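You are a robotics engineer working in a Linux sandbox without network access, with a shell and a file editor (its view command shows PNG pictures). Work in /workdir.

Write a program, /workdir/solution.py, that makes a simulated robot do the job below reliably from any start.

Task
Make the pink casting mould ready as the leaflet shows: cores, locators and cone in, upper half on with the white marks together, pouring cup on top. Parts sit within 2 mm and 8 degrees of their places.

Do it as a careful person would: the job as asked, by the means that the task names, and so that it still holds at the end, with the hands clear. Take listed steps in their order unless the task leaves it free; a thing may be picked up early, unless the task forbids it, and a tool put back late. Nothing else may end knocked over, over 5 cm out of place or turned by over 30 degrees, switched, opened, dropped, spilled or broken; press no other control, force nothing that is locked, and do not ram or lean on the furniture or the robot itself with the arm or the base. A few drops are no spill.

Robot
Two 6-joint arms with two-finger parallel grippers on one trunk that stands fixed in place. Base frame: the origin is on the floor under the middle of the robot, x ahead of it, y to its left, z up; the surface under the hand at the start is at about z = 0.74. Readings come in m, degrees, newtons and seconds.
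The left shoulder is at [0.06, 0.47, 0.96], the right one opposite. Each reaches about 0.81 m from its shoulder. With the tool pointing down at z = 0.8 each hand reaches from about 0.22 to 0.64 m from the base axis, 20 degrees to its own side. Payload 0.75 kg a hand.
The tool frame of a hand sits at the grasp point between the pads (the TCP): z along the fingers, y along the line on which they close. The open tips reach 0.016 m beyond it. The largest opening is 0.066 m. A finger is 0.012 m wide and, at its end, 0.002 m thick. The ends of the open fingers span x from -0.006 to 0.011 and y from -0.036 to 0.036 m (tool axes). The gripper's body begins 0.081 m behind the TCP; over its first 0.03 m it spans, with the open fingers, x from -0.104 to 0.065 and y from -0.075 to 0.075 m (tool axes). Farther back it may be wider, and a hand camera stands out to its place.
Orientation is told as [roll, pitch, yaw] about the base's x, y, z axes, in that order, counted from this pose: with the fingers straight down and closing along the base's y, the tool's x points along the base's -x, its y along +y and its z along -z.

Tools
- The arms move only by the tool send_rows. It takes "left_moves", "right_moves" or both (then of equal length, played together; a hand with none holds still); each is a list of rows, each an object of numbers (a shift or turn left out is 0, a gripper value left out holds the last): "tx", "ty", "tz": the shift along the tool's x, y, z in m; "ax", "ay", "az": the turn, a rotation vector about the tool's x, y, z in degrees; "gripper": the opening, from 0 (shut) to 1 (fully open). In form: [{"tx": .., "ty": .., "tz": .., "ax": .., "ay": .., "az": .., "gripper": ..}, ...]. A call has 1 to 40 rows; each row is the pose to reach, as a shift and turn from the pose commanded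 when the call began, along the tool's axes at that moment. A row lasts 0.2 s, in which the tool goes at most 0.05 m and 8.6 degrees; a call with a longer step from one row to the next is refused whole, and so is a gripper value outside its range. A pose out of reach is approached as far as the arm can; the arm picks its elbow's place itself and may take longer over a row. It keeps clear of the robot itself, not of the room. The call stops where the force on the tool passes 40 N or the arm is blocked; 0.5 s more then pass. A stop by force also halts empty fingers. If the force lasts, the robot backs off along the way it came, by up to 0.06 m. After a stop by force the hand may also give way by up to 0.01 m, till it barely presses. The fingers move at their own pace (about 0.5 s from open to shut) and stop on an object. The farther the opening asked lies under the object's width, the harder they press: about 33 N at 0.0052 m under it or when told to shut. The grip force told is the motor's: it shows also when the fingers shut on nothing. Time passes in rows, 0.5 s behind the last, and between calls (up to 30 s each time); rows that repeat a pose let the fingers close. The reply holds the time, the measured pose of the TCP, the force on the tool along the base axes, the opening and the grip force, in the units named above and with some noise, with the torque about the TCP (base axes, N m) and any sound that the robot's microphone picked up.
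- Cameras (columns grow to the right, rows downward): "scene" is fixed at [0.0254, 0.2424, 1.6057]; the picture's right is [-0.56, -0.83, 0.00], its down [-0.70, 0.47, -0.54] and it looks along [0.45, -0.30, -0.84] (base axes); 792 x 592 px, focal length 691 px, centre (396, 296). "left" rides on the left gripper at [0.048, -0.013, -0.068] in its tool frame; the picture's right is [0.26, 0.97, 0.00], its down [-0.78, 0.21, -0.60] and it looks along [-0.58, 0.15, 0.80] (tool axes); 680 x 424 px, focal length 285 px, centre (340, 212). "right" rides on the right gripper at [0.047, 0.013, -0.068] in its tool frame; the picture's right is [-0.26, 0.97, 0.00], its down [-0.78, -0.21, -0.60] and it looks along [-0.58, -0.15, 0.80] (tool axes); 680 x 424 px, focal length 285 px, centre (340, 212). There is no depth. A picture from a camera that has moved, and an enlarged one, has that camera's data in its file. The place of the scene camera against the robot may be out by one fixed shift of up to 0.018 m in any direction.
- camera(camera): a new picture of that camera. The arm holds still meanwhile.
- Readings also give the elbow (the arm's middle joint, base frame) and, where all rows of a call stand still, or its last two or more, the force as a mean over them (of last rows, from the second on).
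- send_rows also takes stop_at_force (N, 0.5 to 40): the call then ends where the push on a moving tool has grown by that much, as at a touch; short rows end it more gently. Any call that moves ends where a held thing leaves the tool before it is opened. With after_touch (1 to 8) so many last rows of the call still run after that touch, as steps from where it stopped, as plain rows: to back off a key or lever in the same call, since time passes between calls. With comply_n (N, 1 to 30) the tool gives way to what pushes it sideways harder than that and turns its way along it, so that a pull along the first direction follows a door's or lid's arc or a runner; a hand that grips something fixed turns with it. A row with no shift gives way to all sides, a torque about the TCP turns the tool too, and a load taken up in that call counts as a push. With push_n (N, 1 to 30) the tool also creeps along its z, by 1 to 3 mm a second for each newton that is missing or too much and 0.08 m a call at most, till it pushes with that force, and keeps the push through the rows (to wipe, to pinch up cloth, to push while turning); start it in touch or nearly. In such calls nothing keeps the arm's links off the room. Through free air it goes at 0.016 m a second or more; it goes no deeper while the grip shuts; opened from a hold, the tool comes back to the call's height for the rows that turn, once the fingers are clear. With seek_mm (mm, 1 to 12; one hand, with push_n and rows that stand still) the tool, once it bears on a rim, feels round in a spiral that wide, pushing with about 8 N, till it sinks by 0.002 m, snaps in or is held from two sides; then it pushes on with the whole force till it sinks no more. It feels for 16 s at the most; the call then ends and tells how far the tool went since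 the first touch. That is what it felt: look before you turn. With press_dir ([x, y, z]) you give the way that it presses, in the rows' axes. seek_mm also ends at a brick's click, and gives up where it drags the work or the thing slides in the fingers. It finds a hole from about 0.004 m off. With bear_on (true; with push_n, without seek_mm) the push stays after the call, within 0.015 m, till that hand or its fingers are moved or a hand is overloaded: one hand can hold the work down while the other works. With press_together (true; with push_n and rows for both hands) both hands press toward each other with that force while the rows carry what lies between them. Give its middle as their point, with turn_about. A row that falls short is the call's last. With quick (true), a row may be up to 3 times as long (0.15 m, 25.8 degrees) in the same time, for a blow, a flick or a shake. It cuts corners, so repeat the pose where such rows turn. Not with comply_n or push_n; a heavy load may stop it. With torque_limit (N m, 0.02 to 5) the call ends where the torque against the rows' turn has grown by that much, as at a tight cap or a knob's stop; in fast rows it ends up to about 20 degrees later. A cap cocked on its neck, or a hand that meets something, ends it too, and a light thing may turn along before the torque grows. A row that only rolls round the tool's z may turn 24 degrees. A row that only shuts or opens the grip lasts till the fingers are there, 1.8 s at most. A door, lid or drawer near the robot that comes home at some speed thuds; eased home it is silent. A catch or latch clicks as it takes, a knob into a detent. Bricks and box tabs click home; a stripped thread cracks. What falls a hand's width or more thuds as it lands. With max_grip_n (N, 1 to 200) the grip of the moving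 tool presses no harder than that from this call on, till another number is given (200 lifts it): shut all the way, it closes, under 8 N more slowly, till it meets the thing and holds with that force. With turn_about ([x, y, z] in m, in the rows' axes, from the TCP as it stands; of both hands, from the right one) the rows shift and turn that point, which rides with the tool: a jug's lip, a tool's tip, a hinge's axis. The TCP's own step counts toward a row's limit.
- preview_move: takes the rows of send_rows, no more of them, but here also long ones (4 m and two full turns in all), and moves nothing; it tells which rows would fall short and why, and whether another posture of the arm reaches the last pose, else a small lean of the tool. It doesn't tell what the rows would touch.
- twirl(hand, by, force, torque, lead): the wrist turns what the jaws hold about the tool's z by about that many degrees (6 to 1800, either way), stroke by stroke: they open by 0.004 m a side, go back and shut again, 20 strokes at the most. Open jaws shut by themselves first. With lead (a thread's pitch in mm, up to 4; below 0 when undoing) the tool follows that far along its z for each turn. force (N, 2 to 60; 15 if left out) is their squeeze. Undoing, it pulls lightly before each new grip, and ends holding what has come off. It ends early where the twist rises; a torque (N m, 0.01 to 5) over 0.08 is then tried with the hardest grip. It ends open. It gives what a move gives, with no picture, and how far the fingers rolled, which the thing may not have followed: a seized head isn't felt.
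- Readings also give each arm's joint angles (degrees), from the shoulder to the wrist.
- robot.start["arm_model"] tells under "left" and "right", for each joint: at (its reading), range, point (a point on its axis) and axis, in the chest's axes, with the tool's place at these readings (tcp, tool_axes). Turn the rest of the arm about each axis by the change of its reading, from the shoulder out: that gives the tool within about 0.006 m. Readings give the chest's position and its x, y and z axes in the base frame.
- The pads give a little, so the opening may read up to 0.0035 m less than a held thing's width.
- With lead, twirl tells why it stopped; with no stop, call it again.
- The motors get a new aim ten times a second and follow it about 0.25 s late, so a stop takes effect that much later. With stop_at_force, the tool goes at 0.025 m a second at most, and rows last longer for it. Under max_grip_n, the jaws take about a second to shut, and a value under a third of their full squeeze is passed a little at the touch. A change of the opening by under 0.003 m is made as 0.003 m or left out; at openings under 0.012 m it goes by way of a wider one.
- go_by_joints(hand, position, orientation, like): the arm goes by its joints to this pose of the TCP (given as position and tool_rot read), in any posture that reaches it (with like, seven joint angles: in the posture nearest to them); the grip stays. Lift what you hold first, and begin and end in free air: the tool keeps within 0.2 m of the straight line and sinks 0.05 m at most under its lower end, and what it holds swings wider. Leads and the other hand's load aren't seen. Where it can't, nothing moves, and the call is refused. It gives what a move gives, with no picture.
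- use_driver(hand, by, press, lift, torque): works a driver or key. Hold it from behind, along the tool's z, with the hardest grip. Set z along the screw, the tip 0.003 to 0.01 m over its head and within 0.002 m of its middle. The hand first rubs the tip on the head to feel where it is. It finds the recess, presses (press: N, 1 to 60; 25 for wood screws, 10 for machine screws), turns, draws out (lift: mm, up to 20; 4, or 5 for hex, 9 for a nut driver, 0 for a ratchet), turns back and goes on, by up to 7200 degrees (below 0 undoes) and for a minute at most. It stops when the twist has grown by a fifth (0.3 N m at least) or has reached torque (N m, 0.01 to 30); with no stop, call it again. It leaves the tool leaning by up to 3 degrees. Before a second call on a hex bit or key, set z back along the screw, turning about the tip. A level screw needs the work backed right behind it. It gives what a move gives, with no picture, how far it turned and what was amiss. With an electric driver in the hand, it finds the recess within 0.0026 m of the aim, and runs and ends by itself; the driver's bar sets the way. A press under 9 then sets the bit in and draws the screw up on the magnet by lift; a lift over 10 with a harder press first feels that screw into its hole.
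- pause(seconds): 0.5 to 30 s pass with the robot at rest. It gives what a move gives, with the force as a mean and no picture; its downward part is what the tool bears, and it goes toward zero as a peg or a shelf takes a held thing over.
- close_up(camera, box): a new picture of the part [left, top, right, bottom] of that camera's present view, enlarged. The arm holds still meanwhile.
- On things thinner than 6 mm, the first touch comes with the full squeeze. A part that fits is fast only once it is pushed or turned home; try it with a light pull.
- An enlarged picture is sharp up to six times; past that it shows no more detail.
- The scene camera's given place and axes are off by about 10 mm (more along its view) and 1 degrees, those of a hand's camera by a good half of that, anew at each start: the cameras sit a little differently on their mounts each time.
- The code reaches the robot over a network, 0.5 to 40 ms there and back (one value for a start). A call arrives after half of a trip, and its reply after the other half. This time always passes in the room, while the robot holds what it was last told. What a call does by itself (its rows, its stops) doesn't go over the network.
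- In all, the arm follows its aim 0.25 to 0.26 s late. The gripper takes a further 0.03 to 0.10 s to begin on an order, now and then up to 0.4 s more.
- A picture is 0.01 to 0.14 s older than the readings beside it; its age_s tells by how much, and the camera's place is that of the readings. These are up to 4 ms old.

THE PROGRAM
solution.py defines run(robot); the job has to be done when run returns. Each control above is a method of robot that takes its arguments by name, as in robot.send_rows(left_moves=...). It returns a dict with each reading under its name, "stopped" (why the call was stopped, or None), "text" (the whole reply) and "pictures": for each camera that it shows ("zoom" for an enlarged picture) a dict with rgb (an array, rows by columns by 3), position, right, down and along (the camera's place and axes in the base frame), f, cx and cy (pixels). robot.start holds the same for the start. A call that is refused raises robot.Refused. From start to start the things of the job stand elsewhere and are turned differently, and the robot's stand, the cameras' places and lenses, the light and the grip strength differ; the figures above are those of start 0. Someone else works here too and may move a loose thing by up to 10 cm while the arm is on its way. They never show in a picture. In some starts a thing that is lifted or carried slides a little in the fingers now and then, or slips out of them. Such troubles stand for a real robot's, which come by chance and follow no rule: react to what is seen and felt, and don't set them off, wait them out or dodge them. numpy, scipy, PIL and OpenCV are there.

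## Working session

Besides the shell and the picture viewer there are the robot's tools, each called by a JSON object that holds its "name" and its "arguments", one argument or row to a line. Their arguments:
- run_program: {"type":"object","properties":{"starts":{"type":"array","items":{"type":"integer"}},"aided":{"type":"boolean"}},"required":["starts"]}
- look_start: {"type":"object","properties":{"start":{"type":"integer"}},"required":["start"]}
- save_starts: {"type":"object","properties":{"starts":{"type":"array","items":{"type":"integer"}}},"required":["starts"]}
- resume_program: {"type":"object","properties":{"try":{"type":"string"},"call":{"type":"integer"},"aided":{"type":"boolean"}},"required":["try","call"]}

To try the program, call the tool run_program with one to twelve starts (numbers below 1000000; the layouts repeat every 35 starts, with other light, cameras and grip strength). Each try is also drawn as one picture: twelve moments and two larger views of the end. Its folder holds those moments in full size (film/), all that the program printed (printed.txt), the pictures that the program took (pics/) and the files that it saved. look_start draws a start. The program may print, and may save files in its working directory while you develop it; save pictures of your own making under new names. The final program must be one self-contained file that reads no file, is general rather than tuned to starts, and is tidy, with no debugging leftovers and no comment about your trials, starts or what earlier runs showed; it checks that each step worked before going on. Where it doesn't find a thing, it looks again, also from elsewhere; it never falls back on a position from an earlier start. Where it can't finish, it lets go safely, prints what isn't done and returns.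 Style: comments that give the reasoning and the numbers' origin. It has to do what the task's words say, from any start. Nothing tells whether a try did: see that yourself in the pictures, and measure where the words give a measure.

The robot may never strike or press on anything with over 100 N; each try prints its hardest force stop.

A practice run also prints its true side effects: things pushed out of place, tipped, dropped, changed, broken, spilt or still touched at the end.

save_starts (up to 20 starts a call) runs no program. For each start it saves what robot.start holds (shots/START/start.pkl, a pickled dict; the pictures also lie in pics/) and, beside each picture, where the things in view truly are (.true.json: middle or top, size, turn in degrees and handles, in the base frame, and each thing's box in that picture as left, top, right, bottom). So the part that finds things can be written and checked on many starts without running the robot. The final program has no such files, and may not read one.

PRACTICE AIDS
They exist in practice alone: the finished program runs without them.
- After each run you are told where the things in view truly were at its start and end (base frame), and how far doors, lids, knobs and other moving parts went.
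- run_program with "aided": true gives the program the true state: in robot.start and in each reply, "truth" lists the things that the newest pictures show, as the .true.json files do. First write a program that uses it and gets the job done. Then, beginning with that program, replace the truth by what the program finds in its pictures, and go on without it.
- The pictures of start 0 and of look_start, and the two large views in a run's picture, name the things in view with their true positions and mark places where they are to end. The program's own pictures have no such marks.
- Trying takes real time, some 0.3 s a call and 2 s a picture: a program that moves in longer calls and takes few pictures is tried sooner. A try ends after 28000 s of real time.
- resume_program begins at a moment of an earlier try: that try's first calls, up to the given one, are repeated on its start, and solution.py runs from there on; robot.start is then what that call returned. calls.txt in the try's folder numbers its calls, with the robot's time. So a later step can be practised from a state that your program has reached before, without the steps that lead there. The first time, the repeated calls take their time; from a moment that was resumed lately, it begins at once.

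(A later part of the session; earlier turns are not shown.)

```bash
cd /workdir && cat src/a_geometry.py src/b_shapes.py
```

```text
import copy

import cv2
import numpy as np
from scipy.spatial.transform import Rotation

# ---------------------------------------------------------------------------
# Frames. Lengths are in millimetres and angles in degrees. A frame is a 4 x 4
# matrix; the helpers also take whole arrays of them.
# ---------------------------------------------------------------------------

X, Y, Z = range(3)


def shift(x=0.0, y=0.0, z=0.0):
    x, y, z = np.broadcast_arrays(x, y, z)
    frame = np.tile(np.eye(4), x.shape + (1, 1))
    frame[..., :3, 3] = np.stack([x, y, z], -1)
    return frame


def shift_to(point):
    return shift(*np.moveaxis(np.asarray(point, float), -1, 0))


def about(axis, degrees):
    angle = np.radians(degrees)
    frame = np.tile(np.eye(4), angle.shape + (1, 1))
    a, b = (axis + 1) % 3, (axis + 2) % 3
    frame[..., a, a] = frame[..., b, b] = np.cos(angle)
    frame[..., b, a] = np.sin(angle)
    frame[..., a, b] = -np.sin(angle)
    return frame


def frame_of(point, axes):
    frame = shift_to(point)
    frame[..., :3, :3] = axes
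    return frame


def origin(frame):
    return frame[..., :3, 3]


def inverse(frame):
    axes = np.swapaxes(frame[..., :3, :3], -1, -2)
    return frame_of(-(axes @ frame[..., :3, 3:])[..., 0], axes)


def carry(frame, points):
    """Points given in the frame, in the axes that the frame is given in."""
    return points @ np.swapaxes(frame[..., :3, :3], -1, -2) + frame[..., None, :3, 3]


def nudged(frame, step):
    """The frame shifted by step[:3] and turned about its origin by step[3:]."""
    step = np.asarray(step, float)
    turn = Rotation.from_rotvec(step[..., 3:], degrees=True).as_matrix()
    return frame_of(origin(frame) + step[..., :3], turn @ frame[..., :3, :3])


def step_between(start, end):
    """The step that nudges the one frame onto the other."""
    turn = end[..., :3, :3] @ np.swapaxes(start[..., :3, :3], -1, -2)
    turn = Rotation.from_matrix(turn).as_rotvec(degrees=True)
    return np.concatenate([origin(end) - origin(start), turn], -1)


def length(vectors):
    return np.linalg.norm(vectors, axis=-1)


def unit(vectors):
    return vectors / np.maximum(length(vectors), 1e-9)[..., None]


def level(degrees):
    """The level unit vector with this heading."""
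    angle = np.radians(degrees)
    return np.stack([np.cos(angle), np.sin(angle), 0 * angle], -1)


def heading(vectors):
    return np.degrees(np.arctan2(vectors[..., Y], vectors[..., X]))


def angle_between(a, b):
    return np.degrees(np.arccos(np.clip((unit(a) * unit(b)).sum(-1), -1, 1)))


def wrapped(degrees):
    return (degrees + 180) % 360 - 180


def lean(frame):
    """How far the frame's z is from pointing up."""
    return np.degrees(np.arccos(np.clip(frame[..., Z, Z], -1, 1)))


def grid(*ranges):
    """Every combination of the ranges, as one flat array for each of them."""
    return [values.ravel() for values in np.meshgrid(*ranges, indexing="ij")]


# ---------------------------------------------------------------------------
# Kinematics. The six joints are waist, shoulder, elbow, forearm roll, wrist
# pitch and wrist roll; the lengths and ranges are those of the robot's arm model.
# ---------------------------------------------------------------------------

SHOULDERS = {"left": np.array([60.0, 470, 960]), "right": np.array([60.0, -470, 960])}
UPPER_ARM = np.array([60.0, 0, 300])
FOREARM = 300.0
WRIST_TO_TCP = 200.0
FINGERS_DOWN = about(Y, 180.0)
# The wrist is kept bent, away from its singularity, and all joints some degrees
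# inside their ranges, since the command has to run ahead of the joint.
LOWEST_ANGLES = np.array([-120, -60, -59, -150, 10, -168.0])
HIGHEST_ANGLES = np.array([120, 66, 80, 150, 118, 168.0])


def links(side, angles):
    """Frames after each of the six joints, and that of the TCP."""
    offsets = [SHOULDERS[side], (0, 0, 0), UPPER_ARM, (FOREARM, 0, 0), (0, 0, 0), (0, 0, 0)]
    frames = [np.eye(4)]
    for joint, (offset, axis) in enumerate(zip(offsets, (Z, Y, Y, X, Y, X))):
        frames.append(frames[-1] @ shift(*offset) @ about(axis, angles[..., joint]))
    return frames[1:] + [frames[-1] @ shift(WRIST_TO_TCP) @ about(Y, 90.0)]


def tcp_of(side, angles):
    return links(side, angles)[-1]


def angles_of(side, tcp):
    """Joint angles, elbow up, for a pose of the TCP; out of reach the arm is straight."""
    wrist = origin(tcp) - WRIST_TO_TCP * tcp[..., :3, Z] - SHOULDERS[side]
    out, up, span, upper = length(wrist[..., :2]), wrist[..., Z], length(wrist), length(UPPER_ARM)
    bend = np.clip((upper**2 + span**2 - FOREARM**2) / (2 * upper * span), -1, 1)
    rise = np.arctan2(up, out) + np.arccos(bend)
    waist = heading(wrist)
    shoulder = np.degrees(np.arctan2(UPPER_ARM[Z], UPPER_ARM[X]) - rise)
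    droop = -np.degrees(np.arctan2(up - upper * np.sin(rise), out - upper * np.cos(rise)))
    rest = about(Y, -droop) @ about(Z, -waist) @ tcp @ about(Y, -90.0)
    twists = np.degrees([np.arctan2(rest[..., Y, X], -rest[..., Z, X]),
                         np.arccos(np.clip(rest[..., X, X], -1, 1)),
                         np.arctan2(rest[..., X, Y], rest[..., X, Z])])
    return np.stack([waist, shoulder, droop - shoulder, *twists], -1)


def gravity_torques(side, angles, load):
    """Torque of the weight on each joint in N m, for links of about 0.75 kg and a load in kg."""
    frames = links(side, angles)
    at = [origin(frame) / 1000 for frame in frames]
    masses = [(1, 0.8, (at[1] + at[2]) / 2), (2, 0.75, (at[2] + at[3]) / 2),
              (4, 0.75, at[3] + 0.4 * (at[6] - at[3])), (4, load, at[6])]
    torques = np.zeros(np.shape(angles))
    for joint, axis in ((1, Y), (2, Y), (3, X), (4, Y)):
        for last_joint, mass, centre in masses:
            if joint <= last_joint:
                moment = np.cross(centre - at[joint], [0, 0, -9.8 * mass])
                torques[..., joint] += (moment * frames[joint][..., :3, axis]).sum(-1)
    return torques


def hand_frame(point, yaw, pitch):
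    """A hand whose fingers close along a level line; pitch swings them away from the camera."""
    return shift_to(point) @ about(Z, yaw) @ about(Y, -np.asarray(pitch, float)) @ FINGERS_DOWN


# ---------------------------------------------------------------------------
# Shapes, as measured in enlarged pictures. A part's frame lies in the middle of
# its foot, with z towards its top.
# ---------------------------------------------------------------------------

TABLE_TOP, BOARD_TOP, MOULD_TOP = 740.0, 752.0, 772.0
MOULD_RADIUS, MOULD_THICKNESS = 89.8, 20.0


class Solid:
    """A stack of rings, with points along its edges to compare with a picture."""

    def __init__(self, rings, spacing=1.2):
        rings = np.asarray(rings, float)
        self.corners = rings.reshape(-1, 3)
        beside = np.roll(rings, -1, 1)
        walls = unit(np.cross(beside[1:] - rings[:-1], rings[1:] - beside[:-1]))
        lid = np.tile([0, 0, 1.0], (1, rings.shape[1], 1))
        faces = np.concatenate([-lid, walls, lid])
        # Each edge, by its two ends and the normals of the two faces that meet in it.
        around = np.stack([rings, beside, faces[:-1], faces[1:]], -2).reshape(-1, 4, 3)
        along = np.stack([rings[:-1], rings[1:], walls, np.roll(walls, 1, 1)], -2).reshape(-1, 4, 3)
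        edges = np.concatenate([around, along])
        span = edges[:, 1] - edges[:, 0]
        counts = np.maximum(np.round(length(span) / spacing), 1).astype(int)
        share = np.concatenate([(np.arange(count) + 0.5) / count for count in counts])
        which = np.repeat(np.arange(len(edges)), counts)
        self.points = edges[which, 0] + share[:, None] * span[which]
        self.spans = span[which] / counts[which, None]
        self.faces = edges[which, 2:]
        self.sharp = angle_between(self.faces[:, 0], self.faces[:, 1]) > 43

    def outline(self, eye):
        """The edge points that show from there: the silhouette and the sharp creases."""
        facing = (self.faces * (eye - self.points)[:, None]).sum(-1) > 0
        shown = (facing[:, 0] != facing[:, 1]) | (facing[:, 0] & self.sharp)
        return self.points[shown], self.spans[shown]


class Assembly:
    """Several solids that are fitted as one."""

    def __init__(self, solids):
        self.solids = solids
        self.corners = np.concatenate([solid.corners for solid in solids])

    def outline(self, eye):
        return map(np.concatenate, zip(*(solid.outline(eye) for solid in self.solids)))


class Above:
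    """What shows of a solid that is sunk in a hole up to this height."""

    def __init__(self, solid, height):
        self.solid, self.height, self.corners = solid, height, solid.corners

    def outline(self, eye):
        points, spans = self.solid.outline(eye)
        return points[points[:, Z] > self.height], spans[points[:, Z] > self.height]


class Turned(Solid):
    """A body of revolution from its (radius, height) pairs, perhaps with a bore in its top."""

    def __init__(self, profile, bore=None):
        self.radii, self.heights = np.array(profile, float).T
        top, widest = self.heights[-1], self.radii.max()
        self.hollow = bore is not None
        if self.hollow:
            profile = [*profile, (bore, top + 0.01), (bore, top - 1.5)]
        circle = level(np.linspace(0, 360, 32 if widest < 20 else 96, endpoint=False))
        super().__init__([circle * radius + [0, 0, height] for radius, height in profile],
                         1.2 if widest < 20 else 3)

    def outline(self, eye):
        points, spans = super().outline(eye)
        if not self.hollow:
            return points, spans
        # The two hollow parts are not convex, so they hide some of their own edges.
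        sights = points[:, None] + unit(eye - points)[:, None] * np.geomspace(0.6, 60, 16)[:, None]
        inside = ((length(sights[..., :2]) < np.interp(sights[..., Z], self.heights, self.radii) - 0.4)
                  & (sights[..., Z] > 0.1) & (sights[..., Z] < self.heights[-1] - 0.1)).any(1)
        return points[~inside], spans[~inside]


def finger(side, gap, back):
    """The last `back` mm of one finger. The hand's frame lies between the two tips."""
    tip = np.array([[-5, 0, 0], [5, 0, 0], [5, 1.5, 0], [-5, 1.5, 0.0]])
    at_25 = np.array([[-13, 2.2, -25], [10.5, 2.2, -25], [10.5, 11.7, -25], [-13, 12, -25.0]])
    rings = np.array([tip + (at_25 - tip) * back / 25, tip]) + [0, gap / 2, 0]
    return (rings * [1, side, 1])[:, ::side]


ROUND_HOLES = [(56.0, bearing) for bearing in (0, 90, 180, 270)]
DROP_HOLES = [(52.0, bearing) for bearing in (45, 135, 225, 315)]
LOCATOR_HOLES = [(77.0, bearing) for bearing in (20, 160, 250)]
DROP_SECTION = np.vstack([6.53 * level(np.arange(-120, 121, 40.0)), [[-11.5, 0.8, 0], [-11.5, -0.8, 0]]])


class Kind:
    """A kind of part: its shape, where it goes, and how it can rest and be held.

    seats: its places in the lower half's frame. grip_height: where the fingers take it, high
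    enough to leave them over the hole. rests: the (lean, spin) pairs in which it lies still.
    keyed: its heading matters. two_ended: both ends are alike.
    """

    def __init__(self, name, solid, holes, depth, grip_height, rests=(), keyed=False,
                 two_ended=False):
        self.name, self.solid, self.depth = name, solid, depth
        self.seats = [about(Z, float(bearing)) @ shift(out, 0, -depth) for out, bearing in holes]
        self.rests, self.keyed, self.two_ended = [(0, 0), *rests], keyed, two_ended
        self.grip_height = grip_height
        self.height = solid.corners[:, Z].max()
        self.radius = length(solid.corners[:, :2]).max()
        self.middle = np.array([0, 0, self.height / 2])
        self.blocks = [solid.corners]

    def flipped(self, frame):
        return frame @ shift(z=self.height) @ about(X, 180.0)

    def rest_of(self, frame, within=6):
        """The lean of the resting pose that the frame is near to, or None."""
        tips = [tip for tip, _ in self.rests] + [180] * self.two_ended
        nearest = min(tips, key=lambda tip: abs(tip - lean(frame)))
        return nearest if abs(nearest - lean(frame)) < within else None

    def resting(self, point, yaw, tip, spin=0.0):
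        """The frame of such a part, tipped over and spun, that rests on this point."""
        turned = about(Z, yaw) @ about(Y, np.asarray(tip, float)) @ about(Z, np.asarray(spin, float))
        turned = turned @ shift_to(-self.middle)
        lowest = carry(turned, self.solid.corners)[..., Z].min(-1)
        return shift_to(point) @ shift(z=-lowest) @ turned


DOME = [(6.95 * np.cos(angle), 13 + 6.95 * np.sin(angle)) for angle in np.radians([0, 18, 36, 54, 72, 86])]
CONE = Kind("cone", Turned([(12, 0), (13, 1), (13, 13.9), (2, 24)]), [(0, 0)], 6, 12.5,
            [(90, 0), (137, 0)])
DROP = Kind("drop core", Solid([DROP_SECTION * size + [0, 0, height]
                                for size, height in ((0.8, 0), (1, 2.1), (1, 19.9), (0.8, 22))]),
            DROP_HOLES, 10, 17, [(90, spin) for spin in (20, -20, 60, -60, 100, -100, 120.6, -120.6)],
            keyed=True, two_ended=True)
ROUND = Kind("round core", Turned([(5.6, 0), (7, 2.3), (7, 19.7), (5.6, 22)]), ROUND_HOLES,
             10, 17, [(90, 0)], two_ended=True)
LOCATOR = Kind("locator", Turned([(6, 0), (6.95, 1), *DOME]), LOCATOR_HOLES, 6, 12.3, [(90, 0)])
UPPER = Kind("upper half", Turned([(MOULD_RADIUS, 0), (MOULD_RADIUS, 20), (21.7, 20.01), (21.7, 42)], 13.3),
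             [(0, 0)], 0, 31, keyed=True)
CUP = Kind("pouring cup", Turned([(10.8, 0), (11.8, 1), (11.8, 14), (16, 14.01), (16, 16), (26, 36),
                                  (26, 46)], 24), [(0, 0)], -28, 41, [(67, 0), (180, 0)])
DISC = Turned([(MOULD_RADIUS, 0), (MOULD_RADIUS, MOULD_THICKNESS)])
UPPER.blocks = [DISC.corners, UPPER.solid.corners[UPPER.solid.corners[:, Z] > MOULD_THICKNESS]]
INSERTS = [CONE, DROP, ROUND, LOCATOR]
LEAFLET_ORDER = [*INSERTS, UPPER, CUP]
```

```bash
cd /workdir && cat src/d_arm.py
```

```text
# ---------------------------------------------------------------------------
# Calibration. The hands truly lie some millimetres and degrees from where they
# are read, so each sight of the lower half corrects a model of the arm (a Kalman
# filter): a shift of its base, an offset of each joint, and one of the hand.
# ---------------------------------------------------------------------------

TIPS_FROM_TCP = shift(3, 0, 16.5)
ARM_DOUBT = [5, 5, 5, 1, 1.5, 1.5, 3, 3, 1, 1, 1, 1, 1, 5]
MOULD_DOUBT = [300, 300, 90]


class Calibration:
    """The state holds 14 numbers for each arm, then x, y and heading of the lower half."""

    def __init__(self):
        self.state = np.zeros(31)
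        self.doubt = np.diag(np.array(ARM_DOUBT * 2 + MOULD_DOUBT, float)**2)
        self.unloaded = None

    @staticmethod
    def terms(side, state):
        own = state[..., :14] if side == "left" else state[..., 14:28]
        offsets = np.concatenate([own[..., 3:8], 0 * own[..., :1]], -1)
        return shift_to(own[..., :3]), offsets, TIPS_FROM_TCP @ nudged(np.eye(4), own[..., 8:])

    def hand(self, side, angles, state=None):
        base, offsets, tips = self.terms(side, self.state if state is None else state)
        return base @ tcp_of(side, angles + offsets) @ tips

    def angles(self, side, hand):
        base, offsets, tips = self.terms(side, self.state)
        return angles_of(side, inverse(base) @ hand @ inverse(tips)) - offsets

    def mould(self, state=None):
        x, y, turn = (self.state if state is None else state)[..., 28:].T
        return shift(x, y, MOULD_TOP) @ about(Z, turn)

    def release_mould(self, frame):
        """The lower half may have moved: start its place afresh from this frame."""
        self.state[28:] = [*origin(frame)[:2], heading(frame[:3, X])]
        self.doubt[28:], self.doubt[:, 28:] = 0, 0
        self.doubt[28:, 28:] = np.diag(np.array(MOULD_DOUBT, float)**2)

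    def take_load(self, side):
        """A heavy load bends the arm further, by an amount that has to be learnt anew."""
        self.unloaded = self.state[:28].copy(), self.doubt.copy()
        bending = np.arange(4, 8) + 14 * (side == "right")
        self.doubt[bending, bending] += 0.5**2

    def shed_load(self):
        self.state[:28], self.doubt = self.unloaded

    def learn(self, side, angles, mould, spread):
        """Take in a sight of the lower half; False if it can't have stayed where it was."""
        seen = inverse(self.hand(side, angles)) @ mould
        # The arm is not quite rigid: 0.4 mm and 0.15 degrees are left over in any such model.
        loose = 0.4 + 0.002 * length(origin(seen))
        noise = 0.3 * spread + np.diag([loose**2] * 3 + [0.15**2] * 3)
        state = self.state
        for _ in range(3):
            tried = state + np.vstack([np.zeros(31), 0.01 * np.eye(31)])
            misses = step_between(self.mould(tried), self.hand(side, angles, tried) @ seen)
            slopes = (misses[1:] - misses[0]).T / 0.01
            miss = misses[0] + slopes @ (self.state - state)
            weight = np.linalg.inv(slopes @ self.doubt @ slopes.T + noise)
            gain = self.doubt @ slopes.T @ weight
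            state = self.state - gain @ miss
        if miss @ weight @ miss > 45:
            return False
        self.state, self.doubt = state, self.doubt - gain @ slopes @ self.doubt
        self.doubt[:28, :28] += np.diag((0.01 * np.array(ARM_DOUBT * 2))**2)
        return True


# ---------------------------------------------------------------------------
# Moving an arm
# ---------------------------------------------------------------------------

WIDEST_GAP = 66.0
# A soft joint with friction rests short of its command by a + b * torque + way * (c + d * |torque|)
# degrees, where way is the sign of its last motion. These are typical a, b, c and d, from the
# difference of command and reading; each move refines them.
USUAL_LAG = [[0, 0, 0.15, 0, 0], [-0.4, -0.16, 0.2, 0.14, 0], [0, -0.1, 0.15, 0.08, 0],
             [0, -0.7, 0.15, 0, 0], [0, -0.7, 0.22, 0, 0], [0, 0, 0.22, 0, 0]]
# Steps under these angles, about 0.2 mm at the fingertips, are lost in the friction.
STILL = np.array([0.025, 0.04, 0.05, 0.05, 0.05, 0.2])
SHOULDER = np.eye(6)[1]
# Weights for a fine correction, in mm2 to the square degree: the wrist is to do most of it.
RELUCTANCE = [4, 0, 2, 0.05, 0.05, 1000]


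class Blocked(Exception):
    """The arm was stopped on its way."""


def usual_mount(side):
    """The hand camera's place in the hand's frame, as the robot's description gives it."""
    sign = 1 if side == "left" else -1
    right, along = unit(np.array([[0.256 * sign, 0.967, 0], [-0.576, 0.153 * sign, 0.803]]))
    down = unit(np.cross(along, right))
    axes = np.stack([np.cross(down, along), down, along], -1)
    return inverse(TIPS_FROM_TCP) @ frame_of([47.3, -12.6 * sign, -68], axes)


class Arm:
    def __init__(self, robot, side, calibration):
        self.robot, self.side, self.calibration = robot, side, calibration
        self.mount = usual_mount(side)
        self.lag = np.array(USUAL_LAG, float)
        self.lag_doubt = np.tile(np.diag([0.2, 0.05, 0.1, 0.03, 0.2])**2, (6, 1, 1))
        self.way = np.zeros(6)
        self.load = 0.0
        self.read(robot.start)
        self.aim = self.angles

    def read(self, reply):
        turn = Rotation.from_euler("xyz", reply[f"{self.side}_tool_rot"], degrees=True).as_matrix()
        tcp = frame_of(1000 * np.array(reply[f"{self.side}_position"]), turn) @ FINGERS_DOWN
        self.angles = angles_of(self.side, tcp)
        self.gap = 1000 * reply[f"{self.side}_finger_gap"]
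        self.reply = reply

    @property
    def hand(self):
        return self.calibration.hand(self.side, self.angles)

    def angles_for(self, hand):
        return self.calibration.angles(self.side, hand)

    def set_load(self, mass):
        if mass and not self.load:
            self.calibration.take_load(self.side)
        elif self.load and not mass:
            self.calibration.shed_load()
        self.load = mass

    def restate_aim(self):
        """Command the aim absolutely, since rows only shift a command that can't be read."""
        tcp = tcp_of(self.side, self.aim) @ inverse(FINGERS_DOWN)
        try:
            self.read(self.robot.go_by_joints(
                hand=self.side, position=(origin(tcp) / 1000).tolist(),
                orientation=Rotation.from_matrix(tcp[:3, :3]).as_euler("xyz", degrees=True).tolist(),
                like=self.reply[f"{self.side}_joint angles"]))
        except self.robot.Refused:
            self.aim = self.angles + (self.lag_terms(self.angles, self.way) * self.lag).sum(-1)

    def lag_terms(self, angles, way):
        torque = gravity_torques(self.side, angles, self.load)
        one = np.ones_like(torque)
        return np.stack([one, torque, way * one, way * abs(torque), one], -1)

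    def forget_ripple(self, steps):
        """The last term is the friction's local ripple, which fades over some degrees of travel."""
        kept = np.exp(-abs(steps).sum(0) / 5 - 0.1)
        self.lag[:, 4] *= kept
        self.lag_doubt[:, 4] *= kept[:, None]
        self.lag_doubt[:, :, 4] *= kept[:, None]
        self.lag_doubt[:, 4, 4] += (1 - kept**2) * 0.2**2

    def learn_lag(self, moved):
        terms = self.lag_terms(self.angles, self.way)
        misses = self.aim - self.angles - (self.lag * terms).sum(1)
        # A joint that stuck tells something only if it was pulled harder than thought needed.
        telling = (self.way != 0) & (abs(misses).max() < 2.5) & ((moved * self.way > 0.05) | (misses * self.way > 0))
        for joint in np.flatnonzero(telling):
            doubt, term = self.lag_doubt[joint], terms[joint]
            gain = doubt @ term / (term @ doubt @ term + 0.1**2)
            self.lag[joint] += gain * misses[joint].clip(-0.8, 0.8)
            doubt -= np.outer(gain, term @ doubt)

    def send(self, aims, gap=None, **options):
        """Command these joint angles one after the other, in rows within the robot's limits."""
        rows = []
        for start, end in zip([self.aim, *aims], aims):
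            step = step_between(tcp_of(self.side, start), tcp_of(self.side, end))
            count = int(max(length(step[:3]) / 44, length(step[3:]) / 7.6)) + 1
            rows += list(np.linspace(start, end, count + 1)[1:])
        # 20 rows turn the tool by less than half a turn, which keeps their rotation vectors unique.
        for first in range(0, len(rows), 20):
            part = np.array(rows[first:first + 20])
            tools = inverse(tcp_of(self.side, self.aim)) @ tcp_of(self.side, part)
            steps = step_between(np.eye(4), tools) / [1000, 1000, 1000, 1, 1, 1]
            moves = [dict(zip(("tx", "ty", "tz", "ax", "ay", "az"), step)) for step in steps.tolist()]
            if gap is not None:
                moves[0]["gripper"] = float(np.clip(gap / WIDEST_GAP, 0, 1))
            self.read(self.robot.send_rows(**{f"{self.side}_moves": moves}, **options))
            self.aim = part[-1]
            if self.reply["stopped"]:
                self.aim = self.angles
                raise Blocked(self.reply["stopped"])

    def follow(self, path, gap=None, free=True, **options):
        """Go along these joint angles, with each command ahead of its joint by the lag.

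        A joint that is to stay is commanded to the middle of its friction, where it sticks.
        """
        before = self.angles
        steps = np.diff(np.vstack([before, path]), axis=0)
        ways = np.sign(steps) * (abs(steps).sum(0) > STILL)
        self.way = ways[-1]
        self.forget_ripple(steps)
        aims = path + (self.lag_terms(path, ways) * self.lag).sum(-1)
        self.send([*aims, aims[-1]], gap, **options)
        if free:
            self.learn_lag(self.angles - before)

    def slopes(self, point):
        """How far this point of the hand's frame goes for a degree of each joint."""
        near = self.calibration.hand(self.side, self.angles + 0.01 * np.eye(6))
        return (carry(near, point[None])[:, 0] - carry(self.hand, point[None])).T / 0.01

    def settle(self, hand, tolerance, tries):
        """Correct till the fingertips are within the tolerance sideways and twice that in height."""
        for _ in range(tries):
            miss = origin(hand) - origin(self.hand)
            if length(miss * [1, 1, 0.5]) < tolerance:
                return
            # The three big joints alone make up for a small error of the wrist.
            slopes = self.slopes(np.zeros(3))[:, :3]
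            step = np.linalg.solve(slopes.T @ slopes + 0.05 * np.eye(3), slopes.T @ miss)
            self.follow((self.angles + np.r_[step, 0, 0, 0])[None])

    def straight(self, start, end, pace):
        """Joint angles along the straight way between two poses of the hand, `pace` mm apart."""
        step = step_between(start, end)
        count = int(max(length(step[:3]) / pace, length(step[3:]) / 5)) + 1
        return self.angles_for(nudged(start, np.linspace(0, 1, count + 1)[1:, None] * step))

    def line(self, hand, pace=10.0, gap=None, **options):
        self.follow(self.straight(self.hand, hand, pace), gap, **options)

    def swung_up(self, hand, height):
        """The pose from which the shoulder alone lowers the hand by so much into this one."""
        reach = length((origin(hand) - SHOULDERS[self.side])[:2])
        angles = self.angles_for(hand) - np.degrees(height / reach) * SHOULDER
        return self.calibration.hand(self.side, angles)

    def swing_in(self, foot, mouth, end):
        """Lead this point of the hand's frame through the mouth of a hole, and go on to `end`.

        Joints that start together break loose at different times, which throws the hand a
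        millimetre or two off its line. So the light wrist joints take aim first, and then the
        shoulder alone swings the point 3 mm deep into the hole.
        """
        for tries_left in range(4, -1, -1):
            slopes, miss = self.slopes(foot), mouth - carry(self.hand, foot[None])[0]
            step = np.linalg.solve(slopes.T @ slopes + np.diag(RELUCTANCE), slopes.T @ miss)
            swing = step * SHOULDER
            if length(slopes @ swing - miss) < 0.35 or not tries_left:
                break
            self.follow((self.angles + step - swing)[None])
        swing -= 3 / slopes[Z, 1] * SHOULDER
        arc = self.angles + np.array([0.25, 0.5, 0.75, 1, 1])[:, None] * swing
        rest = self.straight(self.calibration.hand(self.side, arc[-1]), end, 2.5)
        self.follow(np.vstack([arc, rest]), free=False)

    def grip(self, gap, **options):
        self.send([self.aim], gap, **options)

    def view_from(self, hand, picture=None):
        """What the camera sees with the hand in this pose, the fingers masked."""
        view = View(picture or self.robot.start["pictures"][self.side], hand @ self.mount)
        for side in (-1, 1):
            corners = carry(hand, finger(side, self.gap, 75).reshape(-1, 3))
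            view.hide(corners, 0.8 * view.scale(origin(hand)))
        return view

    def picture(self, point=None, size=None):
        """A new view; with a point, enlarged to `size` mm around it."""
        if point is None:
            return self.view_from(self.hand, self.robot.camera(camera=self.side)["pictures"][self.side])
        whole = self.view_from(self.hand)
        frame = np.array(whole.free.shape[::-1], float)
        half = frame / 2 * np.clip(size * whole.scale(point) / frame[1], 1 / 6, 1)
        middle = np.clip(whole.pixels(point), half, frame - half)
        box = np.r_[middle - half, middle + half].clip(0, np.tile(frame, 2))
        reply = self.robot.close_up(camera=self.side, box=box.tolist())
        return self.view_from(self.hand, reply["pictures"]["zoom"])

    def find_mount(self):
        """Find the open fingertips in the hand's own picture, which tells where the camera sits.

        Gives how well their silhouettes fit, and that mount.
        """
        view = self.picture(origin(self.hand), 80)
        view.place, view.free[:] = usual_mount(self.side), 1
        tips = Assembly([Solid(finger(side, self.gap, 16), 0.8) for side in (-1, 1)])
        bright = view.rgb.max(-1).clip(55, 100).astype(float)

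        def likeness(frame):
            shares = []
            for side in (-1, 1):
                whole, tip = (carry(frame, finger(side, self.gap, back).reshape(-1, 3))
                              for back in (75, 1))
                near = view.cover(tip, 5 * view.scale(origin(frame))) > 0
                shares.append(correlation(bright[near], 1.0 - view.cover(whole)[near]))
            return np.mean(shares)

        frames = [fit_solid(tips, shift(x, y, z), [view], np.eye(6)[:3] * 3, 2)[0]
                  for x, y, z in zip(*grid([-8, 0, 8], [-8, 0, 8], [-8, 0, 8]))]
        fits = [fit_solid(tips, frame, [view], np.diag([1, 1, 1, 0.4, 0.4, 0.4]), 5, 0.6)
                for frame in sorted(frames, key=likeness)[-6:]]
        frame, _ = max(fits, key=lambda fit: fit[1] + likeness(fit[0]))
        return likeness(frame), inverse(frame) @ view.place
```

```bash
cd /workdir && cat src/e_space.py src/f_plan.py
```

```text
# ---------------------------------------------------------------------------
# The bench, mapped from above in cells of 2 mm
# ---------------------------------------------------------------------------

MAP_CORNER = np.array([0.0, -800.0])
MAP_POINTS = np.dstack([*np.meshgrid(np.arange(0, 1000, 2.0), np.arange(-800, 800, 2.0)),
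                        np.zeros((800, 500))])
BOARD_CORNERS = np.array([[-120, -335, 0], [120, -335, 0], [120, 335, 0], [-120, 335, 0.0]])
# The wooden ring for the cup, in the board's frame.
CUP_RING = np.array([70, 280, 14]) + 21 * level(np.arange(0, 360, 20.0))
CLOTH_TOP, LEAFLET_TOP = 800.0, 1000.0


def cells_of(points):
    return ((np.asarray(points)[..., :2] - MAP_CORNER) / 2).round().astype(np.int32)


def cells_near(point, radius):
    return length((MAP_POINTS - point)[..., :2]) < radius


def mapped(view, image, height):
    """The picture laid out on the map at this height; zero beyond 50 degrees from plumb."""
    pixels = view.pixels(MAP_POINTS + [0, 0, height]).astype(np.float32)
    laid = cv2.remap(image, pixels, None, cv2.INTER_NEAREST)
    laid[~cells_near(view.eye, 1.2 * (view.eye[Z] - height))] = 0
    return laid


def small(mask, area):
    """The patches of a map's mask that are under so many square millimetres."""
    _, numbers, stats, _ = cv2.connectedComponentsWithStats(mask.astype(np.uint8))
    return mask & (4 * stats[:, cv2.CC_STAT_AREA] < area)[numbers]


class HeightMap:
    """How high things stand."""

    def __init__(self, heights):
        self.heights = np.array(heights, np.float32)

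    def add(self, corners, margin=0.0):
        """Raise the ground under the hull of these points to the highest of them."""
        mask = np.zeros(self.heights.shape, np.uint8)
        hull = cv2.convexHull(cells_of(corners))
        cv2.fillConvexPoly(mask, hull, 1)
        if margin >= 2:
            cv2.polylines(mask, [hull], True, 1, int(margin))
        np.maximum(self.heights, np.float32(corners[:, Z].max()), out=self.heights, where=mask > 0)

    def at(self, points):
        cells = cells_of(points).clip(0, [499, 799])
        return self.heights[cells[..., 1], cells[..., 0]]

    def clearance(self, hands, points):
        """For each pose of the hand, how far its lowest point stays above what is under it."""
        placed = carry(hands, points)
        return (placed[..., Z] - self.at(placed)).min(-1)


def find_board(views):
    """The frame of the board, which lies square on the bench, from the edges that lie in wood."""
    edges, counts = np.zeros((2, 800, 500), np.float32)
    for view in views:
        wood = shrunk(mapped(view, colours(view), BOARD_TOP) == WOOD, 2.5)
        shades = np.log(mapped(view, blurred(view.rgb, 0.8), BOARD_TOP).astype(np.float32) + 20)
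        along_y, along_x = ((slope**2).sum(-1) for slope in np.gradient(shades, axis=(0, 1)))
        edges += wood * (along_x - along_y) / (blurred(along_x + along_y, 2.5) + 0.03**2)
        counts += wood
    template = np.zeros((336, 121), np.float32)
    template[:, [0, -1]], template[[0, -1]] = 1, -1
    scores = cv2.matchTemplate(edges / (counts + 1), template, cv2.TM_CCORR)
    column, row = cv2.minMaxLoc(scores)[3]
    return shift_to(MAP_POINTS[row, column] - BOARD_CORNERS[0] + [0, 0, BOARD_TOP])


class Bench:
    """What the wide pictures have shown: bare wood, things in the way, and likely parts."""

    def __init__(self):
        self.board = None
        self.wood, self.bare = np.zeros((2, 800, 500), bool)
        self.cloth_votes, self.part_votes = np.zeros((2, 800, 500), np.float32)
        self.upper_half_at = None
        # Till it is mapped, all is taken to be as high as the cup, with the leaflet at the back.
        self.fixed = self.with_robot(np.where(MAP_POINTS[..., X] > 690, LEAFLET_TOP, CLOTH_TOP))

    @staticmethod
    def with_robot(heights):
        """The plate that carries the arms ends at x = 185 and z = 815; the arms shun it too."""
        return np.where(MAP_POINTS[..., X] < 200, np.maximum(heights, 830), heights)

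    def take_in(self, views, mould):
        """Update the map from these views, in which the known parts are masked."""
        odd, pink, seen = np.zeros((3, 800, 500), np.float32)
        for view in views:
            labels = colours(view)
            on_table = mapped(view, labels, 746)
            self.wood |= on_table == WOOD
            self.cloth_votes += 2.0 * np.isin(on_table, (BRASS, OTHER)) - (on_table != UNSEEN)
            # For a part that lies on it, the lower half with its white mark is just more ground.
            on_mould = view.cover(carry(mould @ shift(z=-MOULD_THICKNESS), DISC.corners), 1) > 0
            mark = np.vstack([WHITE_MARK, WHITE_MARK + [12, 0, -MOULD_THICKNESS]])
            on_mark = view.cover(carry(mould, mark), 2 * view.scale(origin(mould))) > 0
            labels[on_mould & (labels == PINK) | on_mark & (labels != UNSEEN)] = WOOD
            laid = mapped(view, labels, 762)
            # Paper and cloth are pale and large; a cone's top is 700 mm2 and the cup 3000 at most.
            pale = small(np.isin(laid, (WHITE, PINK, BRASS)), 1500) & (laid != PINK)
            patches = small(opened(pale | np.isin(laid, (DARK, GREY, OTHER)), 1.25), 5000)
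            shown = shrunk(laid != UNSEEN, 3.5)
            odd += patches & shown
            pink += (laid == PINK) & shown
            seen += shown
        self.note_halves(mould, pink / (seen + 0.5))
        self.bare = self.wood & ~small(self.wood, 50000)
        if self.board is None:
            self.board = find_board(views)
        self.fixed = self.with_robot(self.standing())
        amid_wood = ((blurred(self.bare.astype(np.float32), 15) - 0.35) / 0.35).clip(0, 1)
        self.part_votes = blurred(odd, 1.5) / (blurred(seen, 1.5) + 1) * amid_wood

    def note_halves(self, mould, pink):
        """Find the upper half roughly. What is under the halves counts as wood."""
        disc = cv2.resize(DISC_PICTURE, (101, 101), interpolation=cv2.INTER_AREA)
        _, share, _, (column, row) = cv2.minMaxLoc(cv2.filter2D(pink, -1, disc / disc.sum()))
        self.upper_half_at = MAP_POINTS[row, column] + [0, 0, MOULD_TOP] if share > 0.35 else None
        for middle in (origin(mould), self.upper_half_at):
            if middle is not None:
                self.wood |= cells_near(middle, MOULD_RADIUS + 6)

    def standing(self):
        """Heights of the board and of all that is wider than the cup and never showed wood."""
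        x, y, _ = np.moveaxis(MAP_POINTS - origin(self.board), -1, 0)
        things = grown(shrunk(~self.bare, 18), 20) & ~self.bare & (x > x[self.bare].min() + 15)
        tall = grown(things & (blurred(self.cloth_votes, 8) <= 0) & (x > 125), 1)
        # Behind the board stands the leaflet, which leans back by 30 degrees; then comes a bin.
        foot = cv2.erode(np.where(tall, x, 999).min(1, keepdims=True), np.ones((25, 1)))
        slope = np.where(y < 260, (TABLE_TOP + 4 + 1.8 * (x - foot)).clip(max=LEAFLET_TOP), LEAFLET_TOP)
        ground = HeightMap(np.select([tall, things], [slope, CLOTH_TOP], TABLE_TOP))
        ground.add(carry(self.board, BOARD_CORNERS), 2)
        ground.add(carry(self.board, CUP_RING), 3)
        return ground.heights

    def likely_parts(self, least):
        """Points with at least these votes for a part, the best first."""
        votes, points = self.part_votes.copy(), []
        while votes.max() > least and len(points) < 30:
            points.append(MAP_POINTS[np.unravel_index(votes.argmax(), votes.shape)] + [0, 0, 762])
            votes[cells_near(points[-1], 17)] = 0
        return points

    def dismiss(self, point, radius):
        self.part_votes[cells_near(point, radius)] = 0

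    def free_spots(self, ground, kind):
        """Points to set a part down on: flat, bare as far as the fingers reach, and well apart."""
        spots = []
        for height in (BOARD_TOP, TABLE_TOP):
            room = shrunk(self.bare & (ground.heights == height), max(34, kind.radius + 4) / 2)
            for point in MAP_POINTS[::5, ::5][room[::5, ::5]] + [0, 0, height]:
                near = abs(point[Y]) < 330 + kind.radius and point[X] < 600
                if near and all(length(point - spot) > 65 for spot in spots):
                    spots.append(point)
        return np.array(spots).reshape(-1, 3)


# ---------------------------------------------------------------------------
# Keeping the hand clear
# ---------------------------------------------------------------------------

DOWN = np.array([0, 0, -1.0])


def hand_points(gap):
    """Points on the fingers, the camera and the gripper's body, in the hand's frame."""
    points = []
    for side in (-1, 1):
        for back in (1e-3, 5, 10, 16, 24, 34, 46, 60, 78):
            ring = finger(side, gap, back)[0]
            points += [ring, (ring + np.roll(ring, 1, 0)) / 2]
    # The robot's description gives the body's extent; the camera is a 36 mm cube at its place.
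    points.append(np.stack(grid(np.linspace(-45, 62, 6), np.linspace(-75, 75, 9), [-97]), -1))
    points.append(np.stack(grid([30, 45, 60], np.linspace(-32, 32, 5), [-78]), -1))
    points.append(np.stack(grid([-107, -85, -65], [-30, -10, 10, 30], [-110, -135]), -1))
    return np.concatenate(points)


def strain(angles, slack=0.0):
    """A cost that grows as a posture nears a joint's limit; infinite within `slack` of it."""
    room = np.minimum(angles - LOWEST_ANGLES, HIGHEST_ANGLES - angles)
    cost = (((15 - room).clip(0) / 15)**2).sum(-1)
    return np.where((room > slack).all(-1), cost, np.inf)


def travel(arm, hand, ground, gap=None, held=None, margin=18.0):
    """Go to a pose by the joints, which avoids the wrist's singularity, lifted where needed."""
    goal = arm.angles_for(hand)
    points = np.concatenate([hand_points(arm.gap), hand_points(arm.gap if gap is None else gap)])
    if held is not None:
        points = np.concatenate([points, held.skin])
    points = np.concatenate([points + offset for offset in np.r_[np.eye(3), -np.eye(3)] * [5, 5, 0]])
    step = step_between(arm.hand, hand)
    count = int(max(length(step[:3]) / 8, abs(goal - arm.angles).max() / 2)) + 2
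    hands = arm.calibration.hand(arm.side, np.linspace(arm.angles, goal, count))
    room = ground.clearance(hands, points)
    lifts = (np.minimum(margin, np.linspace(room[0], room[-1], count)) - room).clip(0)
    # A ramp of 8 mm a step on both sides of each lift keeps the way smooth.
    apart = abs(np.arange(count) - np.arange(count)[:, None])
    lifts = (lifts - 8 * (apart - 1).clip(0)).max(1).clip(0)
    path = arm.angles_for(shift(z=lifts) @ hands)
    pace = 3 if held is None else 2
    kept = np.r_[np.arange(0 if lifts[0] > 2 else 1, count - 1)[::pace], count - 1]
    arm.follow(np.vstack([path[kept], goal]) if lifts[-1] > 0 else path[kept], gap)
    # Friction explains a degree at most. More means that the robot has altered the command.
    if abs(arm.angles - goal).max() > 2.5:
        arm.restate_aim()
        arm.follow(goal[None])


def viewpoints(arm, target, distance, ground):
    """Poses that show the target just ahead of the fingertips: hands, sight lines and costs."""
    yaws, pitches = grid(np.arange(0, 360, 15.0), np.arange(-30, 61, 10.0))
    hands = hand_frame(np.zeros(3), yaws, pitches)
    sights = hands[:, :3, :3] @ unit([8, 0, 0] - origin(arm.mount))
    hands = shift_to(target - distance * sights - hands[:, :3, :3] @ origin(arm.mount)) @ hands
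    angles = arm.angles_for(hands)
    costs = strain(angles) + abs(angles - arm.angles).max(1) / 200
    room = np.min([ground.clearance(shift(x, y) @ hands, hand_points(WIDEST_GAP))
                   for x, y in ((8, 0), (-8, 0), (0, 8), (0, -8))], 0)
    return hands, sights, np.where(room > 12, costs, np.inf)


# ---------------------------------------------------------------------------
# Planning. A part goes from one pose to another if one arm can hold it in the
# same way at both. Where it can't go straight to its seat (it lies on its side,
# or only the other arm reaches the seat), it is set down and taken anew.
# ---------------------------------------------------------------------------

REGRASP_COST = 6.0


class Holds:
    """The ways to hold a kind of part: hand frames in the part's frame."""

    def __init__(self, kind):
        yaws, pitches = grid(np.arange(0, 360, 10.0), np.arange(-180, 180, 5.0))
        hands = hand_frame([0, 0, kind.grip_height], yaws, pitches)
        self.costs = np.zeros(len(hands))
        if kind is UPPER:
            # The camera sees the white mark between the fingers up to 40 degrees to either side.
            self.costs = np.select([abs(pitches) > 40, abs(wrapped(yaws)) > 30], [np.inf, 1.5])
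        # Holds of a round part that differ only in yaw are the same hold.
        self.groups = np.arange(len(hands)) if kind.keyed else np.arange(len(hands)) % 72
        self.on_tip = np.zeros(len(hands), bool)
        if kind is DROP:
            # Its facets lie flat on the pads at 10 and 30 degrees; beyond, a pad meets the tip.
            askew = abs(wrapped(2 * yaws)) / 2
            self.on_tip = askew > 30
            self.costs = np.select([self.on_tip, askew % 20 == 0], [2.0, 0.4], askew / 100)
            # Taken by its two ends it can be rolled to a side on which it is easier to take.
            sides, rolls = grid([-90.0, 90.0], np.arange(0, 360, 10.0))
            ends = shift(-1.5, 0, 11) @ about(Z, rolls) @ about(X, sides)
            hands = np.concatenate([hands, ends])
            self.costs = np.r_[self.costs, np.zeros(len(ends))]
            self.on_tip = np.r_[self.on_tip, np.zeros(len(ends), bool)]
            self.groups = np.arange(len(hands))
        gripped = kind.solid.corners[kind.solid.corners[:, Z] > 30 * (kind is UPPER) - 1]
        across = carry(inverse(hands), gripped)[..., Y]
        self.widths = np.ptp(across, axis=1)
        # The tips reach 2.5 mm past the part's axis, so that the pads bear on it, not their ends.
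        self.hands = hands @ shift(0, (across.max(1) + across.min(1)) / 2, 2.5)


HOLDS = {kind: Holds(kind) for kind in LEAFLET_ORDER}


def opening_for(width):
    return np.minimum(width + 11, WIDEST_GAP)


def pose_costs(arm, hands, gap, ground, slack):
    """How awkward these poses of the hand are; infinite where out of reach or too near a thing."""
    tilts = 180 - lean(hands)
    costs = strain(arm.angles_for(hands), max(slack, 0)) + (tilts / 35)**2 + (hands[:, Z, Y] / 0.2)**2
    good = np.flatnonzero(np.isfinite(costs))
    costs[good] += strain(arm.angles_for(shift(z=35) @ hands[good])) / 4
    points = hand_points(gap)
    tips = points[:, Z] > -20
    for chunk in np.array_split(good, len(good) // 2000 + 1):
        placed = carry(hands[chunk], points)
        room = placed[..., Z] - ground.at(placed)
        body = room[:, ~tips].min(1, initial=99)
        blocked = (room[:, tips].min(1, initial=99) < slack / 2 - 1.5) | (body < 3 + slack)
        costs[chunk] += np.where(blocked, np.inf, ((22 - body).clip(0) / 10)**2)
    return costs


def graded_costs(arm, hands, widths, ground, slack):
    """The pose costs for hands that are each opened for a grip of its own width."""
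    costs, gaps = np.zeros(len(hands)), 2 * np.round(opening_for(widths) / 2)
    for gap in np.unique(gaps):
        costs[gaps == gap] = pose_costs(arm, hands[gaps == gap], gap, ground, slack)
    return costs


def hold_costs(arm, kind, frames, ground):
    """The cost of each hold at each of these poses of the part."""
    holds = HOLDS[kind]
    up = frames[:, Z, :3]
    usable = ((up @ holds.hands[:, :3, Z].T < -np.cos(np.radians(53)))
              & (abs(up @ holds.hands[:, :3, Y].T) < np.sin(np.radians(22))) & np.isfinite(holds.costs))
    # A pad can take a drop core's tip only if that points well up from the table.
    usable &= ~holds.on_tip | (up[:, [X]] < -0.3) | (abs(up[:, [Z]]) > 0.9)
    which, how = np.nonzero(usable)
    costs = np.full(usable.shape, np.inf, np.float32)
    # 3 mm and degrees are kept in hand, as the part will not sit quite as planned.
    costs[which, how] = graded_costs(arm, frames[which] @ holds.hands[how], holds.widths[how], ground, 3)
    return costs + holds.costs


def by_group(kind, costs):
    return costs if kind.keyed else costs.reshape(len(costs), -1, 72).min(1)


def variants(kind, frame):
    """The frames that describe the same pose; a round part is spun so that its y is level."""
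    if not kind.keyed:
        frame = frame @ about(Z, heading(-frame[Z, :3]))
    return np.array([frame, kind.flipped(frame)] if kind.two_ended else [frame])


def wariness(hands, tried):
    """A cost for poses of the hand that are like those of grips that have come to nothing."""
    costs = np.zeros(hands.shape[:-2])
    for hand in tried:
        # Scaled so that a turn of 20 degrees counts as much as a shift of 25 mm.
        costs += 2 * np.exp(-(((hands - hand) * [2, 2, 2, 0.04])**2).sum((-1, -2)))
    return costs


def plan_transfer(arms, kind, frame, seats, spots, ground, tried):
    """The first step of the cheapest way to one of the seats, or None.

    Gives the arm, the hand's pose, the grip's width, the part's frame as it is meant to be held,
    the poses at which to put it (the seats first) and the cost that is left from each.
    """
    starts = variants(kind, frame)
    wary = wariness(starts[:, None] @ HOLDS[kind].hands, tried)
    takes = [hold_costs(arm, kind, starts, ground) + wary for arm in arms]
    targets, left = np.array(seats), np.zeros(len(seats))
    puts = [by_group(kind, hold_costs(arm, kind, targets, ground)) for arm in arms]

    def onward():
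        return [(put + left[:, None]).min(0) for put in puts]

    def totals():
        return np.array([take + rest[HOLDS[kind].groups] for take, rest in zip(takes, onward())])

    # Ways with a stop are only worked out while they might be cheaper than the best so far.
    for number, (tip, spin) in enumerate(kind.rests):
        if totals().min() < REGRASP_COST * (2.5 if number else 1) or not len(spots):
            break
        spot, yaw = grid(np.arange(len(spots)), np.arange(0, 360, 30.0 if tip or kind.keyed else 360))
        stages = kind.resting(spots[spot], yaw, tip, spin)
        puts = [np.vstack([put, by_group(kind, hold_costs(arm, kind, stages, ground))])
                for arm, put in zip(arms, puts)]
        targets, left = np.concatenate([targets, stages]), np.r_[left, np.full(len(stages), np.inf)]
        for _ in range(3):
            via = np.min([(put + rest).min(1) for put, rest in zip(puts, onward())], 0)
            left = np.minimum(left, via + REGRASP_COST)
    costs = totals()
    if not np.isfinite(costs.min()):
        return None
    arm, start, hold = np.unravel_index(costs.argmin(), costs.shape)
    hand = starts[start] @ HOLDS[kind].hands[hold]
    return arms[arm], hand, HOLDS[kind].widths[hold], starts[start], targets, left


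def plan_pinch(arms, kind, frame, ground, tried):
    """A hold, square or not, on a part that no proper one reaches: arm, hand and width, or None.

    It serves to bring the part nearer. At need the margins for the ground are used up.
    """
    point = carry(frame, np.array([kind.middle if kind.two_ended else [0, 0, kind.grip_height]]))[0]
    hands = hand_frame(point, *grid(np.arange(0, 360, 5.0), np.arange(-50, 51, 2.5)))
    across = carry(inverse(hands) @ frame, kind.solid.corners)[..., Y]
    widths = np.ptp(across, axis=1)
    hands = hands @ shift(0, (across.max(1) + across.min(1)) / 2, 2.5)
    extra = 4 * abs(hands[:, :3, Y] @ frame[:3, Z]) + wariness(hands, tried)
    for slack in (2, -1, -4):
        costs = np.array([graded_costs(arm, hands, widths, ground, slack) + extra for arm in arms])
        costs[:, widths > WIDEST_GAP - 5] = np.inf
        arm, best = np.unravel_index(costs.argmin(), costs.shape)
        if np.isfinite(costs[arm, best]):
            return arms[arm], hands[best], widths[best]
    return None


def put_costs(arm, hands, ground, slack=0):
    """The pose costs for a hand that puts a part down; it may lean up to 58 degrees for that."""
    usable = (lean(hands) > 122 + slack) & (abs(hands[:, Z, Y]) < np.sin(np.radians(28 - slack)))
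    costs = np.full(len(hands), np.inf)
    costs[usable] = pose_costs(arm, hands[usable], opening_for(arm.gap), ground, slack)
    return costs + abs(arm.angles_for(hands) - arm.angles).max(1, initial=0) / 400


def plan_put(arm, kind, held, targets, left, ground):
    """The best target for the part as it truly sits in the hand: its number and pose, or None."""
    spins = about(Z, np.zeros(1) if kind.keyed else np.arange(0, 360, 5.0))
    which, spin = grid(np.flatnonzero(np.isfinite(left)), np.arange(len(spins)))
    frames = targets[which] @ spins[spin]
    costs = put_costs(arm, frames @ inverse(held), ground) + left[which]
    if not np.isfinite(costs).any():
        return None
    return which[costs.argmin()], frames[costs.argmin()]
```

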